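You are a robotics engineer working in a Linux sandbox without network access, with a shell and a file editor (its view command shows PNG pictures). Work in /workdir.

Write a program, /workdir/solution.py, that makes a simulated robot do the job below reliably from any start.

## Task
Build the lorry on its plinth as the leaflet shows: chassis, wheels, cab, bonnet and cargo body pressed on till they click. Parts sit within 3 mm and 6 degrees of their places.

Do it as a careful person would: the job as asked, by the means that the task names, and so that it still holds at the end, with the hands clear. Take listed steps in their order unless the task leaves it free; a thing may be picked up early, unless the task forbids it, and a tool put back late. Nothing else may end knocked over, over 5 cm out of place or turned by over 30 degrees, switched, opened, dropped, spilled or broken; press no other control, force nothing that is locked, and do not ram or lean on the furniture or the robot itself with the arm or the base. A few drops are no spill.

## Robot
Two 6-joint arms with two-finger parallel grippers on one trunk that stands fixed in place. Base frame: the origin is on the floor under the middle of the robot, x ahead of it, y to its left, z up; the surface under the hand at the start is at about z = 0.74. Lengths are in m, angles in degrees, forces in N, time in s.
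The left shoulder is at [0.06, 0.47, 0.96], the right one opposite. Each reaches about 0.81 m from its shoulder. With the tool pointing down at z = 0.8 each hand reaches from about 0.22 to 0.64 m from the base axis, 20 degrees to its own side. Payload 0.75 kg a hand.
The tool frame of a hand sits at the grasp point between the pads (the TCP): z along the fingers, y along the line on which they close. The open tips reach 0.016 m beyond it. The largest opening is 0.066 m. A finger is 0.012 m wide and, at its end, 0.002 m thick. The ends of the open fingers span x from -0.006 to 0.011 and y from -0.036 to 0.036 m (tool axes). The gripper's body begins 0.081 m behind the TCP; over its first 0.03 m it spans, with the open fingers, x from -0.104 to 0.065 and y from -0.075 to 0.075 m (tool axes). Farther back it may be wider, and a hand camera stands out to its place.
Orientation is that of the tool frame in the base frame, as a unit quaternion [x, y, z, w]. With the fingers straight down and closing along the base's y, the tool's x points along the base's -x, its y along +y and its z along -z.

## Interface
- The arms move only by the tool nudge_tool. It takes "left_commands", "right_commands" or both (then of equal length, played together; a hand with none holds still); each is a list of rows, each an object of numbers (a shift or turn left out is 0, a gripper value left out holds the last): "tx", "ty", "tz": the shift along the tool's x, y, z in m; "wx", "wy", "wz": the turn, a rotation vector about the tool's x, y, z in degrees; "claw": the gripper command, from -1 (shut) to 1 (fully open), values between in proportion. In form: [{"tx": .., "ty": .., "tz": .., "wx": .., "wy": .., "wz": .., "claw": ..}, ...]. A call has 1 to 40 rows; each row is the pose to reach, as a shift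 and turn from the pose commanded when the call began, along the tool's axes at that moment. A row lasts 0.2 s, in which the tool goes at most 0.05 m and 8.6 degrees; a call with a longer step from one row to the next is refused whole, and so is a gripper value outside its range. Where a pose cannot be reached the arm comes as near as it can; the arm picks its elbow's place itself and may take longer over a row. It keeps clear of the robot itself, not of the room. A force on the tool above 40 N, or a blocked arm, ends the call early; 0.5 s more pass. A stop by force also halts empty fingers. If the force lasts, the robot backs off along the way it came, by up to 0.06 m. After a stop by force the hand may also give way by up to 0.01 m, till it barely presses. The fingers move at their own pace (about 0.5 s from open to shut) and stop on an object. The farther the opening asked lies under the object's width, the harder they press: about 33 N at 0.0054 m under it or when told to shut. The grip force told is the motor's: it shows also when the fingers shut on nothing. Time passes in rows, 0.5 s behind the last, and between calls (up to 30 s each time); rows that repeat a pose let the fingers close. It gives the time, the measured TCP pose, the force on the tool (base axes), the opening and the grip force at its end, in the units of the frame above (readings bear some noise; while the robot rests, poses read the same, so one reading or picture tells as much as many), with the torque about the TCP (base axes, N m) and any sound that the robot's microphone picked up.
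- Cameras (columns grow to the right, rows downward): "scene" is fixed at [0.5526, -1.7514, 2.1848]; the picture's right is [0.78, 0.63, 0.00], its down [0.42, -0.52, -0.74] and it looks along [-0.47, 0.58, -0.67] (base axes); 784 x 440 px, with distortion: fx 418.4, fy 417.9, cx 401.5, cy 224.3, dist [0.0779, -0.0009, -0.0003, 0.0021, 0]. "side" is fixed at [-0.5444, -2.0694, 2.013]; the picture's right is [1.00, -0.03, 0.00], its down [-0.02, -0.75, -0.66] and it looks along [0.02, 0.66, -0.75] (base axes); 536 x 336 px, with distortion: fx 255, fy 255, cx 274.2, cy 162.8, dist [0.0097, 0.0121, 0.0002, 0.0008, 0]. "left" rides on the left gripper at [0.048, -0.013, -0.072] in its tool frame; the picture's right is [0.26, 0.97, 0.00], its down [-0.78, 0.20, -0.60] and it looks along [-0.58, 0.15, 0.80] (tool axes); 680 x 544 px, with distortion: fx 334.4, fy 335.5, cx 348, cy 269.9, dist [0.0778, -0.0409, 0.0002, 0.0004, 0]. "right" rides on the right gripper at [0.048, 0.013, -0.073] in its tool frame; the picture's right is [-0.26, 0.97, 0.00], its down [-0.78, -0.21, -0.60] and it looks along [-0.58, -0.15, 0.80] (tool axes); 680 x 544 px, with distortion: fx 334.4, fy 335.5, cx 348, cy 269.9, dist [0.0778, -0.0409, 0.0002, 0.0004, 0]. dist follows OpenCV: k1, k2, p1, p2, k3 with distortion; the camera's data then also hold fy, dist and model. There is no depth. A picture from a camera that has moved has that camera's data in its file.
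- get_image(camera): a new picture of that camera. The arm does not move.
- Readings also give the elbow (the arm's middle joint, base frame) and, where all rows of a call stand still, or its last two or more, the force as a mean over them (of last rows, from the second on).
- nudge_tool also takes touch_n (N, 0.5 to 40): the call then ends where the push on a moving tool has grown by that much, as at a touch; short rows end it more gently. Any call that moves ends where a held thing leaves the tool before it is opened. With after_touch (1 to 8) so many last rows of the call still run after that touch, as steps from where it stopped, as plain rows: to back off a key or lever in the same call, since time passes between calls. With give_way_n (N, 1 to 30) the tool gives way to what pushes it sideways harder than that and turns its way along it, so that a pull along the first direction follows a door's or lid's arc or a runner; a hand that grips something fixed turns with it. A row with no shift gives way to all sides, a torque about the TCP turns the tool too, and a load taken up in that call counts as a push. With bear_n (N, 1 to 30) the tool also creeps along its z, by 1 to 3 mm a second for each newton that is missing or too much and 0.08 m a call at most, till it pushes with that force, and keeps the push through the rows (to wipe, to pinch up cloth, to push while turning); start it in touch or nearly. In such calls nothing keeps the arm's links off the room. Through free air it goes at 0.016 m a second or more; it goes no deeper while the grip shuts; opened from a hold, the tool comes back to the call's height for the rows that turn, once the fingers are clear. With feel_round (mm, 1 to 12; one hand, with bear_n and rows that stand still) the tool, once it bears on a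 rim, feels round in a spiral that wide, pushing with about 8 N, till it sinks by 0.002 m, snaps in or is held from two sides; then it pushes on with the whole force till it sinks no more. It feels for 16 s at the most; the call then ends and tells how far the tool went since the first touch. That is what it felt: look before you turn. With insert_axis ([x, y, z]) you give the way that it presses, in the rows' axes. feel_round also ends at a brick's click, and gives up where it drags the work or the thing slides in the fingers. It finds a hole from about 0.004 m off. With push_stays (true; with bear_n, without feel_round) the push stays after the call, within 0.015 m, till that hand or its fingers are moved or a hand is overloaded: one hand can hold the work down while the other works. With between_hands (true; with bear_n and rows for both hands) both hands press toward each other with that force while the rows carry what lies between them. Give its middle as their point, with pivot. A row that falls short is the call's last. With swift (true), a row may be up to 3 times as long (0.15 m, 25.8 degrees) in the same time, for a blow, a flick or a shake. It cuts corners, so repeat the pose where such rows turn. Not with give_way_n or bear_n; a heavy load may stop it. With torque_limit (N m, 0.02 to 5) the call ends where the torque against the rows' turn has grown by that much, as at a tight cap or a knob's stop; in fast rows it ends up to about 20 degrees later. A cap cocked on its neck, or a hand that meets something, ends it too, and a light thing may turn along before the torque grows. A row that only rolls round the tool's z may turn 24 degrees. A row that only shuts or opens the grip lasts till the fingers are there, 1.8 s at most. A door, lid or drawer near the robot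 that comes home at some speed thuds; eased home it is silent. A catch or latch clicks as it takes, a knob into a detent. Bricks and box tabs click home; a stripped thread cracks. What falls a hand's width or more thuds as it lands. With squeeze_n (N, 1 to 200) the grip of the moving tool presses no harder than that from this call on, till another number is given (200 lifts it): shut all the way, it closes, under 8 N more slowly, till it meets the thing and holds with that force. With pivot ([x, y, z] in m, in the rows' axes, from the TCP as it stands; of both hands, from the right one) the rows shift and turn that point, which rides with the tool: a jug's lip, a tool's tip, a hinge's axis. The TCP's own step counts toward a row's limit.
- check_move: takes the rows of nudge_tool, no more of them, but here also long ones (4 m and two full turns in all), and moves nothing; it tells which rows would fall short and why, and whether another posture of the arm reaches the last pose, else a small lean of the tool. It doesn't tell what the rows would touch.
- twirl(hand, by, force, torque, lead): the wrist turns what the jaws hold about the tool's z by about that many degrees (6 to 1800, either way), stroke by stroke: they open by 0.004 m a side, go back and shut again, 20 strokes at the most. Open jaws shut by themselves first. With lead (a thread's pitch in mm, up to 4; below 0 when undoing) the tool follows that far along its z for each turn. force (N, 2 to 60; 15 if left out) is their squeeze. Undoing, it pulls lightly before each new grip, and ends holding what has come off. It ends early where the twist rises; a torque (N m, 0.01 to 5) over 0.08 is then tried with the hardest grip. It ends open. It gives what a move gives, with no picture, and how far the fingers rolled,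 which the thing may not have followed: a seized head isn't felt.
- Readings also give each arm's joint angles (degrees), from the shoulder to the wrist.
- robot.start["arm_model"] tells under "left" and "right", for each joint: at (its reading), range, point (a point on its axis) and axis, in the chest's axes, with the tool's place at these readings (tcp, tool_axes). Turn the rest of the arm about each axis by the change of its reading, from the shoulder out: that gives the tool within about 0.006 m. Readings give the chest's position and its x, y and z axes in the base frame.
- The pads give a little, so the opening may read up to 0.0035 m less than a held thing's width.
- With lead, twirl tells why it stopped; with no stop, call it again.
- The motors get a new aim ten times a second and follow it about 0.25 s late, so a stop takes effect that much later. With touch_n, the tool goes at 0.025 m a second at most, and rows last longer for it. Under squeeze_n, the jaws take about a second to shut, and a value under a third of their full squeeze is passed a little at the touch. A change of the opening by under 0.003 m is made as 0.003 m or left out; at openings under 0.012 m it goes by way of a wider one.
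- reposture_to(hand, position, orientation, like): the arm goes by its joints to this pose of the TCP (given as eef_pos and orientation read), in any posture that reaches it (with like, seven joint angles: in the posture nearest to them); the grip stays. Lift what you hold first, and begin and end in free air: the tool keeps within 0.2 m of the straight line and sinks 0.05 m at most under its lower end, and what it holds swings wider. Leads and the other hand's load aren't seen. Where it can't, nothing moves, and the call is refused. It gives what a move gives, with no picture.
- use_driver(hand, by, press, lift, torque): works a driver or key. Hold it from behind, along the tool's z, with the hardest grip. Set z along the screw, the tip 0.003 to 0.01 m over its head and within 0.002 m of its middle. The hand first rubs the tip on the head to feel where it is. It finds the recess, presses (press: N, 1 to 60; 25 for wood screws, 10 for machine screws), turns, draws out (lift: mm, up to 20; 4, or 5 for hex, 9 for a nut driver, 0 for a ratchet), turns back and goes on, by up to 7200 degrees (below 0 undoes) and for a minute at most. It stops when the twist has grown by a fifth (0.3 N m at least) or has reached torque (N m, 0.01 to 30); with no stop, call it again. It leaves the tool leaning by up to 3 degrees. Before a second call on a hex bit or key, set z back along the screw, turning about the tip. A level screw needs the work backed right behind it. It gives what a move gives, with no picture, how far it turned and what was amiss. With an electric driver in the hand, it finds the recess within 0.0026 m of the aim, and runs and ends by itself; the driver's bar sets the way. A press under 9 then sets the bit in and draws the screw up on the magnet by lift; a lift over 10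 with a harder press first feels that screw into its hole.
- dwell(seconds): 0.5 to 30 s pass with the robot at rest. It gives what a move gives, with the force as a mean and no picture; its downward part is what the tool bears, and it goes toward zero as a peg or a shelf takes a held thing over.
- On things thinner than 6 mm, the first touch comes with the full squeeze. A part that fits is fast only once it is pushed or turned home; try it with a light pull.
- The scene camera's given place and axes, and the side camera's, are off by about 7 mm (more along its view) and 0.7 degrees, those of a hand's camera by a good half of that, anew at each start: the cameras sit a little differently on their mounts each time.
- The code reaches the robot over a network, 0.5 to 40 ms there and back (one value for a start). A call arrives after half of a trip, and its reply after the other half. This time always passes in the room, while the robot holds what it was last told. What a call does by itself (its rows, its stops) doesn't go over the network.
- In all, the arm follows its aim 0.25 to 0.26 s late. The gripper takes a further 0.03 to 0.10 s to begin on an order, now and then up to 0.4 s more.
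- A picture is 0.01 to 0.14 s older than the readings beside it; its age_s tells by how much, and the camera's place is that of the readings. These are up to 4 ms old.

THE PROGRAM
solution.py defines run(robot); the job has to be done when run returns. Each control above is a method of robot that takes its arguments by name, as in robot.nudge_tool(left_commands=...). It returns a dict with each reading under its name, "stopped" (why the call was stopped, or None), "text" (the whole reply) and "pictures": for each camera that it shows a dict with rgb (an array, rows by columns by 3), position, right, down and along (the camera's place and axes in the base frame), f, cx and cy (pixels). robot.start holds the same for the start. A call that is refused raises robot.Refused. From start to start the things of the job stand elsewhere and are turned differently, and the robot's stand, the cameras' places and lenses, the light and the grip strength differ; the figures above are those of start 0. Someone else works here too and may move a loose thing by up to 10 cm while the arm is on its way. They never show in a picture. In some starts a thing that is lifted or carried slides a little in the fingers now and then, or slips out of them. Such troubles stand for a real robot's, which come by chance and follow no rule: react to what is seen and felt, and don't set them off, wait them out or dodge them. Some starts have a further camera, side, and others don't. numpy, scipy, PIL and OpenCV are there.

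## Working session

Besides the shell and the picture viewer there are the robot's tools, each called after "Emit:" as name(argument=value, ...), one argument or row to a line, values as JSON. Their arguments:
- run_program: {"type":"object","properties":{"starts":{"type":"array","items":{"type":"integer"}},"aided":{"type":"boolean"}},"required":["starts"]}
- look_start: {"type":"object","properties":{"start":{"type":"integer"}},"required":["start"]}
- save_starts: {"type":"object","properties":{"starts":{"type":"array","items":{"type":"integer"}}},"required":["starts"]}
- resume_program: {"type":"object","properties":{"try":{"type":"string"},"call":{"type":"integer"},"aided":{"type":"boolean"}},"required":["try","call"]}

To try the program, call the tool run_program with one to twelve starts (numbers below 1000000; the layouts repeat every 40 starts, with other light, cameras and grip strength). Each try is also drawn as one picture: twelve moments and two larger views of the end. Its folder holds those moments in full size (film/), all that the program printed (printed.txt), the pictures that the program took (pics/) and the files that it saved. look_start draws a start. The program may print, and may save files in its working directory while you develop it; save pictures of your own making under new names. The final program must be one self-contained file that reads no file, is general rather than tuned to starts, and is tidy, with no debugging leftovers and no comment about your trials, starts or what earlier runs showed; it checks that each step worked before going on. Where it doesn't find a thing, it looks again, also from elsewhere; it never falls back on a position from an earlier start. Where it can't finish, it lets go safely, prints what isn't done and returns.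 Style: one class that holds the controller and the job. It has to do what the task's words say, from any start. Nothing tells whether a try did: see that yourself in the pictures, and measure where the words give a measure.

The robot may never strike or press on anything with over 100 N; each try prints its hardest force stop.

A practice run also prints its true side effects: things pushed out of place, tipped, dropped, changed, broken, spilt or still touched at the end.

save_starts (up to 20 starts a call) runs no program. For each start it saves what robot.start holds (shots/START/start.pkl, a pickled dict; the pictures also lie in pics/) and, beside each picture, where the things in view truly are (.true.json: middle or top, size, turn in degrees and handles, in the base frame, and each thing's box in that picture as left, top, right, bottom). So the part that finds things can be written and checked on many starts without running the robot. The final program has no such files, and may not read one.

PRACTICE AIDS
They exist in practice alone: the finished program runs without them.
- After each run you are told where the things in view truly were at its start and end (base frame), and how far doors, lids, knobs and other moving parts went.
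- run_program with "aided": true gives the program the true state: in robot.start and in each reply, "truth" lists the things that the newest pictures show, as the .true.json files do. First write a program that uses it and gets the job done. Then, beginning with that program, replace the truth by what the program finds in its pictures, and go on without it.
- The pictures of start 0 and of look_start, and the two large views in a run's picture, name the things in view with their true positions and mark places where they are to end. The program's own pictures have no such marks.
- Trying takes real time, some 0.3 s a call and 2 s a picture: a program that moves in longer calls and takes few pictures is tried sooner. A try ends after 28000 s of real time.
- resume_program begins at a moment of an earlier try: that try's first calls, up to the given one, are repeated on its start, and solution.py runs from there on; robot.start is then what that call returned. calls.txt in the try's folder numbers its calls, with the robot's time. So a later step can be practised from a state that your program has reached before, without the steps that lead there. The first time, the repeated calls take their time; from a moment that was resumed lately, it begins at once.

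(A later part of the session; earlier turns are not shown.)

```bash
cd /workdir; wc -l src/*.py; ls runs 2>/dev/null | tail; ls
```

```text
   175 src/a_geo.py
   149 src/b_parts.py
   156 src/c_see.py
   158 src/d_arm.py
   287 src/e_state.py
   210 src/f_find.py
   269 src/g_move.py
   132 src/h_plan.py
   445 src/i_job.py
  1981 total
023_start7
024_start1
024_start2
024_start20
024_start24
024_start3
024_start5
024_start6
024_start7
024_start9
__pycache__
dev
pics
runs
shots
solution.py
src
start0
```

```bash
cd /workdir; cat src/i_job.py
```

```text
    # ------------------------------------------------------------ pressing and sliding

    def touch(self, arm, T, normal):
        """Brings the shut fingertips to just before a surface, where T would touch it."""
        self.open_to(arm, 0)
        self.travel(arm, self.joints(arm, pose(normal * 0.006 + Z * LIFT) @ T))
        before = self.where(self.plinth)
        self.observe([arm], WIDE_FIT)
        T = self.where(self.plinth) @ inverse(before) @ T
        self.settle(arm, pose(normal * 0.005) @ T, 0.001)
        self.observe([arm])
        self.settle(arm, pose(normal * 0.001) @ T, 0.001)

    def withdraw(self, arm, normal):
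        self.relax(arm)
        self.follow(arm, self.line(arm, pose(normal * 0.005) @ self.tool(arm)), 0.3, learn=False)
        self.follow(arm, self.line(arm, pose(Z * LIFT) @ self.tool(arm)), 0.4)

    def best_poke(self, arms, points, normal):
        """The handiest arm and pose to press on one of some (point, cost) pairs; None if there is none."""
        options = [(cost + extra, arm, T) for arm in arms for point, extra in points
                   for cost, T in [self.fingertip_pose(arm, point, normal)] if np.isfinite(cost)]
        return min(options, key=lambda option: option[0])[1:] if options else None

    def poke(self, arms, points, normal, forces):
        """Presses with the fingertips on one of some (point, cost) pairs; returns the arm, still pressing."""
        for arm in arms:
            if len(arms) > 1 or arm.adrift:
                self.park(arm)
        arm, T = self.best_poke(arms, points, normal) or self.fail('no way to press')
        self.touch(arm, T, normal)
        self.push(arm, -normal, TIP_CORNERS.mean(0), forces)
        return arm

    def bracing(self, index):
        """Where the plinth can be held down opposite a wheel, so that pressing the wheel on does not slide it."""
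        wheel = np.array(STEPS[index][1]) / 1000
        return [(apply(self.plinth.T, (x, -0.058 * np.sign(wheel[1]), 0.0117)), 12 * abs(x - wheel[0]))
                for x in (-0.14, -0.055, -0.025, 0.005, 0.04, 0.135)]

    def riders(self, slab):
        """A slab with all that stands on it."""
        loose = [part for part in self.parts if part.found and part.parent is None]
        return [slab] + [part for part in self.parts if self.rides(part, slab)] + [
            part for part in loose if (np.abs(apply(inverse(slab.T), self.middle(part))[:2]) < slab.form.high[:2]).all()]

    def slides_freely(self, slab, goal):
        rim = slab.form.points[(slab.form.solid == 0) & (slab.form.points[:, 2] < 0.001) & (slab.form.lottery < 0.2)]
        way = np.array([slab.T @ step(gap(slab.T, goal) * share) for share in np.linspace(0, 1, 6)])
        gaps = clearance([self.platform] + self.items(self.riders(slab)), way, rim + Z * 0.005, 0.0, 0.008)
        return gaps.min() > gaps[0] - 0.003

    def shove(self, slab, goal):
        """Slides the plinth or a mat to a pose, held by its edges between the fingertips of both hands."""
        for arm in self.arms:
            self.park(arm)
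        riders, start, half = self.riders(slab), slab.T, slab.form.highs[0]
        normals = [start[:3, 1] * arm.side for arm in self.arms]
        options = [[self.fingertip_pose(arm, apply(start, (x, half[1] * arm.side, half[2] * 0.58)), normal, riders,
                                        goal @ inverse(start)) for arm, normal in zip(self.arms, normals)] + [(x * x / half[1], None)]
                   for x in (0.03, 0, -0.03, -0.06, -0.1, -0.14)]
        holds = min(options, key=lambda option: sum(cost for cost, _ in option))
        if not np.isfinite(sum(cost for cost, _ in holds)):
            raise RuntimeError('no way to take hold of the ' + slab.kind)
        holds = [inverse(start) @ T for _, T in holds[:2]]
        for arm, hold, normal in zip(self.arms, holds, normals):
            self.touch(arm, slab.T @ hold, normal)
        start, motion = slab.T, gap(slab.T, goal)
        drag = unit(goal[:3, 3] - start[:3, 3]) * half[2] * 450
        way = start @ np.array([step(motion * share) for share in np.linspace(0, 1, int(np.linalg.norm(motion[:3]) / 0.005) + 4)])
        for poses, squeeze, pull in ((way[:1], 0.4, 0), (way[:1], 1, 0), (way[1:], 1, 1), (way[-1:], 0, 0)):
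            self.drive([(arm, self.track(arm, self.joints(arm, poses @ hold), 9, drag * pull - normal * SQUEEZE * squeeze)[0])
                        for arm, hold, normal in zip(self.arms, holds, normals)])
        for body in riders:
            if body.parent is None:
                body.T = goal @ inverse(start) @ body.T
                self.doubt(body, (8, 8, 0.1 if body is slab else 1), (0.02, 0.02, 3))
        for arm, normal in zip(self.arms, normals):
            self.withdraw(arm, normal)
        for arm in self.arms:
            self.park(arm)
        self.find_slab(slab, riders)

    def find_slab(self, slab, riders=()):
        """Finds the plinth or a mat again after it has moved, and takes the loose things on it along."""
        arm = self.left if slab.T[1, 3] > 0 else self.right
        arm = self.other(arm) if self.other(arm).held else arm
        start, loose = slab.T, [body for body in riders[1:] if body.parent is None]
        for body in loose:
            body.hidden = True
        slab.sure = False
        for along, turned in SPOT_VIEWS:
            if not self.face(arm, slab.T[:3, 3], sights_along(np.array(along) * [1, arm.side, 1], 0.36), turned):
                continue
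            if slab.sure:
                self.observe([arm], WIDE_FIT)
                break
            self.doubt(slab, (15, 15, 0.1), (0.02, 0.02, 5))
            views = self.observe([arm], WIDEST_FIT)
            if slab.score < GOOD_FIT:
                slab.T = self.match_slab(views[0], slab, PAINTS[slab.form.paints[0]], start[:3, 3], 0.12)
                self.doubt(slab, (15, 15, 0.1), (0.02, 0.02, 5))
                self.observe([arm], WIDEST_FIT, [slab])
            slab.sure = slab.score > GOOD_FIT - 0.05
        for body in loose:
            body.T, body.hidden = slab.T @ inverse(start) @ body.T, False
            self.doubt(body, (2, 2, 1), (1, 1, 3))
        self.park(arm)

    # ------------------------------------------------------------ handling parts

    def carrier(self, index):
        return self.parts[CARRIERS[index]] if index else self.plinth

    def place(self, index):
        """Where a part belongs, reckoned from the body that carries it."""
        nominal = [pose(np.array(place) / 1000, turn(X, angle)) for _, place, angle, _ in STEPS] + [np.eye(4)]
        return self.where(self.carrier(index)) @ inverse(nominal[CARRIERS[index]]) @ nominal[index]

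    def misfit(self, index):
        """How far a part is from its place: sideways, in height and in degrees."""
        body = self.parts[index]
        place, middle = self.place(index), pose(centre(body.form))
        errors = np.array([gap(place @ twin @ middle, self.where(body) @ middle) for twin in body.form.grasps.twins])
        errors[:, 5] *= body.kind not in ROUND
        error = errors[np.linalg.norm(errors[:, 3:], axis=1).argmin()]
        return np.linalg.norm(error[:2]), error[2], np.degrees(np.linalg.norm(error[3:]))

    def widest(self, arm, body, T, width, play):
        """The widest opening, up to some play, with which the fingers clear all but a part on their way to T."""
        q = self.joints(arm, T @ pose(np.outer([0, 0.012, 0.025, HOVER], -Z)))
        for share in (1, 0.7, 0.5, 0.35, 0.2):
            opening = opening_for(width, play * share)
            if self.room(arm, q, opening, self.obstacles([body] * (share < 0.6))).min() > 0.002 * share:
                break
        return opening

    def pick(self, body, grasp, lift):
        arm, body.T = grasp.arm, body.T @ grasp.start

        def target(back):
            return self.where(body) @ grasp.tool @ pose(-Z * back)

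        self.open_to(arm, self.widest(arm, body, target(0), grasp.width, 0.012))
        self.travel(arm, self.joints(arm, target(HOVER)))
        self.doubt(body, (3, 3, 1), (2, 2, 4))
        for back, schedule in ((0.02, WIDE_FIT), (0, FINE_FIT), (0, FINE_FIT)):
            expected = self.middle(body)
            self.observe([arm], schedule)
            if body.score < 0.3 or np.linalg.norm(self.middle(body) - expected) > 0.012:
                body.found = body.sure = False
                raise RuntimeError('the ' + body.kind + ' is not where it was')
            self.settle(arm, target(back), 0.0015)
        self.open_to(arm, 0)
        if abs(arm.width - grasp.width + 0.0012) > min(0.004, 0.55 * grasp.width):
            body.sure = False
            self.open_to(arm, opening_for(grasp.width, 0.004))
            raise RuntimeError('the fingers missed the ' + body.kind)
        self.attach(body, arm)
        arm.grip = grasp.width
        body.T = inverse(grasp.tool @ inverse(step(gap(inverse(body.T), grasp.tool) * [1, 0, 1, 0, 1, 0])))
        self.follow(arm, self.line(arm, pose(lift) @ self.tool(arm)), 0.4)

    def holding(self, arm):
        return arm.width > max(arm.grip - 0.006, 0.3 * arm.grip)

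    def inspect(self, eyes, share=1.0):
        """Looks how the part sits in the first of some hands after it may have slipped, and where the plinth is."""
        arm, body = eyes[0], eyes[0].held
        if not self.holding(arm):
            raise RuntimeError('the ' + body.kind + ' has slipped out')
        self.shake(body, *SLIP * share / 4)
        self.shake(self.plinth, *SLIDE * share / 10)
        self.fade(arm, 10 * share)
        self.observe(eyes, WIDE_FIT, [body, self.plinth])

    def check_grip(self, arm, poses):
        """Makes sure that the hand can take these poses."""
        q = self.joints(arm, np.array(poses))
        if joint_room(q).min() < -3 or self.room(arm, q, arm.width, self.obstacles([arm.held])).min() < -0.0025:
            raise RuntimeError('the ' + arm.held.kind + ' sits badly in the fingers')

    def let_go(self, eyes, parent):
        arm, body = eyes[0], eyes[0].held
        opening = self.widest(arm, body, self.tool(arm), arm.grip, 0.006)
        self.attach(body, parent)
        self.open_to(arm, opening)
        self.follow(arm, self.line(arm, self.tool(arm) @ pose(-Z * HOVER)), 0.4)
        self.doubt(body, 1.5, 2)
        self.observe(eyes, FINE_FIT, [body])

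    def set_down(self, arm, stop):
        body = arm.held

        def target(level):
            return pose(Z * level) @ stop @ inverse(body.T)

        self.travel(arm, self.joints(arm, target(0.015)))
        self.inspect([arm])
        self.check_grip(arm, [target(0)])
        self.settle(arm, target(0.004), 0.0015)
        self.creep(arm, target(0), apply(body.T, centre(body.form)), -Z, 0)
        self.let_go([arm], None)
        body.sure = body.score > 0.4

    def set_aside(self, arm):
        """Puts the held part on the table, as nearly on one of its sides as the present grasp allows."""
        body, form = arm.held, arm.held.form
        turns = self.pokes @ body.T[:3, :3]
        ups = np.array([R[2] @ twin[:3, :3] for R, _ in form.rests for twin in form.grasps.twins])
        heights = -(turns[:, 2] @ (np.vstack(form.corners) - centre(form)).T).min(1)
        stops = np.array([pose(spot + np.outer(heights, Z), turns) @ pose(-centre(form)) for spot in self.free_spots(body)])
        costs = self.awkwardness(arm, stops @ inverse(body.T), Z * LIFT) - 60 * (turns[:, 2] @ ups.T).max(1) - turns[:, 2, 2]
        stops = stops.reshape(-1, 4, 4)[np.argsort(costs.ravel())[:min(np.isfinite(costs).sum(), 400)]]
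        gaps = [self.room(arm, self.joints(arm, stops @ inverse(body.T) @ pose(-Z * back)), opening_for(arm.grip, 0.002),
                          self.obstacles([body])) for back in (0, 0.02, HOVER)]
        clear = np.flatnonzero(np.min(gaps, 0) > 0.001)
        if not len(clear):
            raise RuntimeError('no place to put the ' + body.kind)
        self.set_down(arm, stops[clear[0]])

    # ------------------------------------------------------------ the job

    def lower(self, index, arm, twin):
        """Takes the held part down onto its pegs or into its slot; returns the arms that watch it."""
        body, depth = arm.held, STEPS[index][3] / 1000
        slack = 0.002 * (index in CLICKS)

        def target(level):
            return self.place(index) @ pose(Z * level) @ twin @ inverse(body.T)

        def height():
            return apply(inverse(self.place(index)), self.where(body)[:3, 3])[2]

        self.travel(arm, self.joints(arm, target(depth + 0.015)))
        self.inspect([arm])
        eyes = self.watch(arm, self.carrier(index), target(0))
        self.inspect(eyes, 0.5)
        if self.plinth.score < 0.35:
            self.plinth.sure = False
            raise RuntimeError('the plinth is not where it was')
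        for enough in (slack + 0.0025, slack + 0.0035, depth - 0.003):
            self.check_grip(arm, [target(level) for level in (0, depth / 2, depth)])
            self.settle(arm, target(depth + 0.004), 0.001)
            self.observe(eyes)
            self.note('before', gap(self.place(index) @ twin, self.where(body)))
            self.settle(arm, target(depth + 0.004), 0.0015)
            for level, entry in ((0.01, depth), (slack, 0.006)) if depth > 0.03 else ((slack, depth),):
                self.creep(arm, target(level), body.T[:3, 3], -self.place(index)[:3, 2], entry - level)
                self.inspect(eyes, 0.5)
                self.note('crept', gap(self.place(index) @ twin, self.where(body)))
                if height() > level + 0.006:
                    break
            if height() < enough:
                return eyes
            way = self.place(index)[:3, 2] * (depth + 0.007 - height())
            self.follow(arm, self.line(arm, pose(way) @ self.tool(arm)), 0.2, learn=False)
            self.inspect(eyes)
        raise RuntimeError('the ' + body.kind + ' does not go down')

    def press_home(self, index, eyes=()):
        """Presses a part on till it clicks: in the grip of the first of some hands, or else with a fingertip."""
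        body, up, clicks = self.parts[index], self.place(index)[:3, 2], self.clicks
        arms, helper = self.arms, None
        if body.kind == 'wheel':
            arms = eyes[:1] or [self.left if up[1] > 0 else self.right]
            eyes, helper = eyes[:1], self.other(arms[0])
            if not eyes:
                self.park(arms[0])
            self.poke([helper], self.bracing(index), Z, BRACE_FORCES)
        if eyes:
            self.push(eyes[0], -up, body.T[:3, 3], CLICK_FORCES[:-2])
            self.relax(eyes[0], -up * 4)
            self.inspect(eyes)
            self.let_go(eyes, self.carrier(index))
        if self.clicks <= clicks and self.seated(index, 0.004):
            point = apply(self.where(body), np.array(CLICKS[index]) / 1000)
            arm = self.poke(arms, [(point, 0)], up, CLICK_FORCES)
            self.withdraw(arm, up)
            self.shake(body, 1, 1)
            self.shake(self.plinth, *SLIDE / 5)
            self.observe([arm], WIDE_FIT, [self.plinth])
        body.clicked = self.clicks > clicks
        if helper:
            self.withdraw(helper, Z)
            self.park(helper)

    def insert(self, index, grasp):
        arm, body = grasp.arm, self.parts[index]
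        eyes = self.lower(index, arm, grasp.end)
        central = index in CLICKS and np.linalg.norm(apply(inverse(body.T), PINCH_POINT)[:2]) < 0.012
        if central and (body.kind != 'wheel' or self.best_poke([self.other(arm)], self.bracing(index), Z)):
            self.press_home(index, eyes)
        else:
            self.let_go(eyes, self.carrier(index))

    def seated(self, index, slack=0.0):
        aside, height, angle = self.misfit(index)
        return self.parts[index].score > 0.3 and aside < 0.0022 and abs(height) < 0.002 + slack and angle < 4.5

    def confirm(self, index):
        """Checks a part that was let go at its place, from more sides if it looks wrong, and gets its click."""
        body = self.parts[index]
        slack = 0.004 * (index in CLICKS)
        if not body.clicked and not self.seated(index, slack):
            self.doubt(body, 3, 5)
            self.look_round(self.middle(body), 0.2)
        if slack and not body.clicked and self.seated(index, slack):
            self.press_home(index)
        self.note(f'result {np.round(np.array(self.misfit(index)) * [1e3, 1e3, 1], 1)} score {body.score:.2f} click {body.clicked}')
        if not body.clicked and not self.seated(index, -slack / 4):
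            body.found = body.sure = body.score > 0.35
            raise RuntimeError('the ' + body.kind + ' is not seated')
        body.T, body.fitted = inverse(self.where(body.parent)) @ self.place(index), True
        self.doubt(body, 0.4, (0.6, 0.6, 1))

    def end_ratings(self, index):
        goal = self.place(index)
        return self.both_ratings(self.parts[index], goal, goal[:3, 2] * (STEPS[index][3] / 1000 + 0.015), DROP_PLAY)

    def better_station(self, index, starts, ends):
        """Where to slide the plinth if a part's place is awkward to reach; None if it had best stay."""
        body, here = self.parts[index], self.plinth.T

        def cost(ratings):
            alone = min((rating.costs + body.form.grasps.costs).min() for rating in ratings)
            return alone if alone < AWKWARD else min(self.best_grasp(body, starts, ratings).cost - 2, alone + 2)

        best = cost(ends) - 1, None
        if best[0] < AWKWARD - 1:
            return None
        x = max(self.table[1][0, 3] - (0.14 if self.parts[8].fitted else 0.08), 0.35)
        for aside, yaw in [(aside, yaw) for aside in (0, -0.02, 0.02) for yaw in (0, -8, 8)]:
            station = pose((x, (self.mats[0].T[1, 3] + self.mats[1].T[1, 3]) / 2 + aside, TABLE), turn(Z, yaw))
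            if self.slides_freely(self.plinth, station):
                self.plinth.T = station
                option = cost(self.end_ratings(index)) + 20 * abs(aside) + 0.04 * abs(yaw), station
                self.plinth.T, best = here, option if option[0] < best[0] else best
        return best[1]

    def draw_mat(self, parts):
        """Draws the right mat nearer if one of these parts lies on it out of reach."""
        mat = self.mats[1]

        def reach(body, shift):
            grasps = body.form.grasps
            tools = pose(shift) @ body.T @ grasps.twins @ grasps.tools[:, None]
            return min((self.awkwardness(arm, tools, Z * LIFT).min(1) + grasps.costs).min() for arm in self.arms)

        parts = [body for body in self.riders(mat)[1:] if any(body is part for part in parts)]
        for shift in np.outer([0, 0.04, 0.06, 0.08], -X):
            parts = [body for body in parts if reach(body, shift) > AWKWARD - 1]
            if not parts:
                break
        goal = pose(shift) @ mat.T
        if shift.any() and goal[0, 3] > mat.home[0, 3] - 0.1 and self.slides_freely(mat, goal):
            self.shove(mat, goal)

    def fit(self, index):
        """One go at a step: it ends with the part fitted, or lying better for the next go."""
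        body = self.parts[index]
        if not self.plinth.sure:
            self.find_slab(self.plinth)
        if not body.sure:
            self.locate(body)
        lift = Z * LIFT
        if self.misfit(index)[0] < 0.008:
            lift = self.place(index)[:3, 2] * (STEPS[index][3] / 1000 + 0.015)
        starts, ends = self.both_ratings(body, self.where(body), lift, PICK_PLAY), self.end_ratings(index)
        station = self.better_station(index, starts, ends)
        if station is not None:
            self.note('station', gap(self.plinth.T, station))
            return self.shove(self.plinth, station)
        grasp = self.plan(body, starts, ends)
        self.note(f'plan {grasp.arm.name} {grasp.cost:.1f} regrasp {grasp.stop is not None}', gap(np.eye(4), grasp.tool))
        if not np.isfinite(grasp.cost):
            body.sure = False
            self.draw_mat([body])
            raise RuntimeError('no way to grasp the ' + body.kind)
        for arm in self.arms:
            if arm is not grasp.arm or arm.adrift:
                self.park(arm)
        alike = np.linalg.norm(body.form.grasps.tools - grasp.tool, axis=(1, 2)) < 0.45
        body.shunned, body.clicked = body.shunned + 0.7 * alike, False
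        self.pick(body, grasp, lift)
        if grasp.stop is not None:
            return self.set_down(grasp.arm, grasp.stop @ grasp.end)
        self.insert(index, grasp)
        self.confirm(index)

    def recover(self):
        """After a setback: frees the hands, puts down what they hold and takes them out of the way."""
        for arm in self.arms:
            if arm.held and not self.holding(arm):
                arm.held.found = arm.held.sure = False
                self.attach(arm.held, None)
            if np.abs(arm.q - PARK).max() > 4:
                with suppress(RuntimeError):
                    self.relax(arm)
                    self.back_off(arm)
        for arm in sorted(self.arms, key=lambda arm: bool(arm.held)):
            self.park(arm)
            if arm.held:
                self.set_aside(arm)
                self.park(arm)

    def persist(self, action, done, goes):
        """Repeats an action, recovering from its setbacks, until it is done or the goes are used up."""
        trouble = None
        for _ in range(goes):
            if done():
                break
            try:
                if trouble:
                    self.recover()
                trouble = None
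                action()
            except (RuntimeError, ValueError, self.robot.Refused) as setback:
                trouble = setback
                self.setback(setback)
        return done()

    def at_home(self, slab):
        error = gap(slab.home, slab.T)
        return np.linalg.norm(error[:3]) < 0.025 and abs(error[5]) < np.radians(12)

    def build(self):
        self.find_parts(self.survey())
        slabs = [self.plinth, self.mats[1]]
        for slab in slabs:
            slab.home = slab.T
        self.draw_mat(self.parts)
        for index, body in enumerate(self.parts):
            if self.skips(index):
                continue
            self.tag = f'{index} {body.kind}'
            if not self.persist(lambda: self.fit(index), lambda: body.fitted, 6):
                print('Not done: step', index, body.kind)
                break
        self.tag = 'end'
        for slab in slabs:
            self.persist(lambda: self.shove(slab, slab.home), lambda: self.at_home(slab), 3)
        for arm in self.arms:
            self.park(arm)
```

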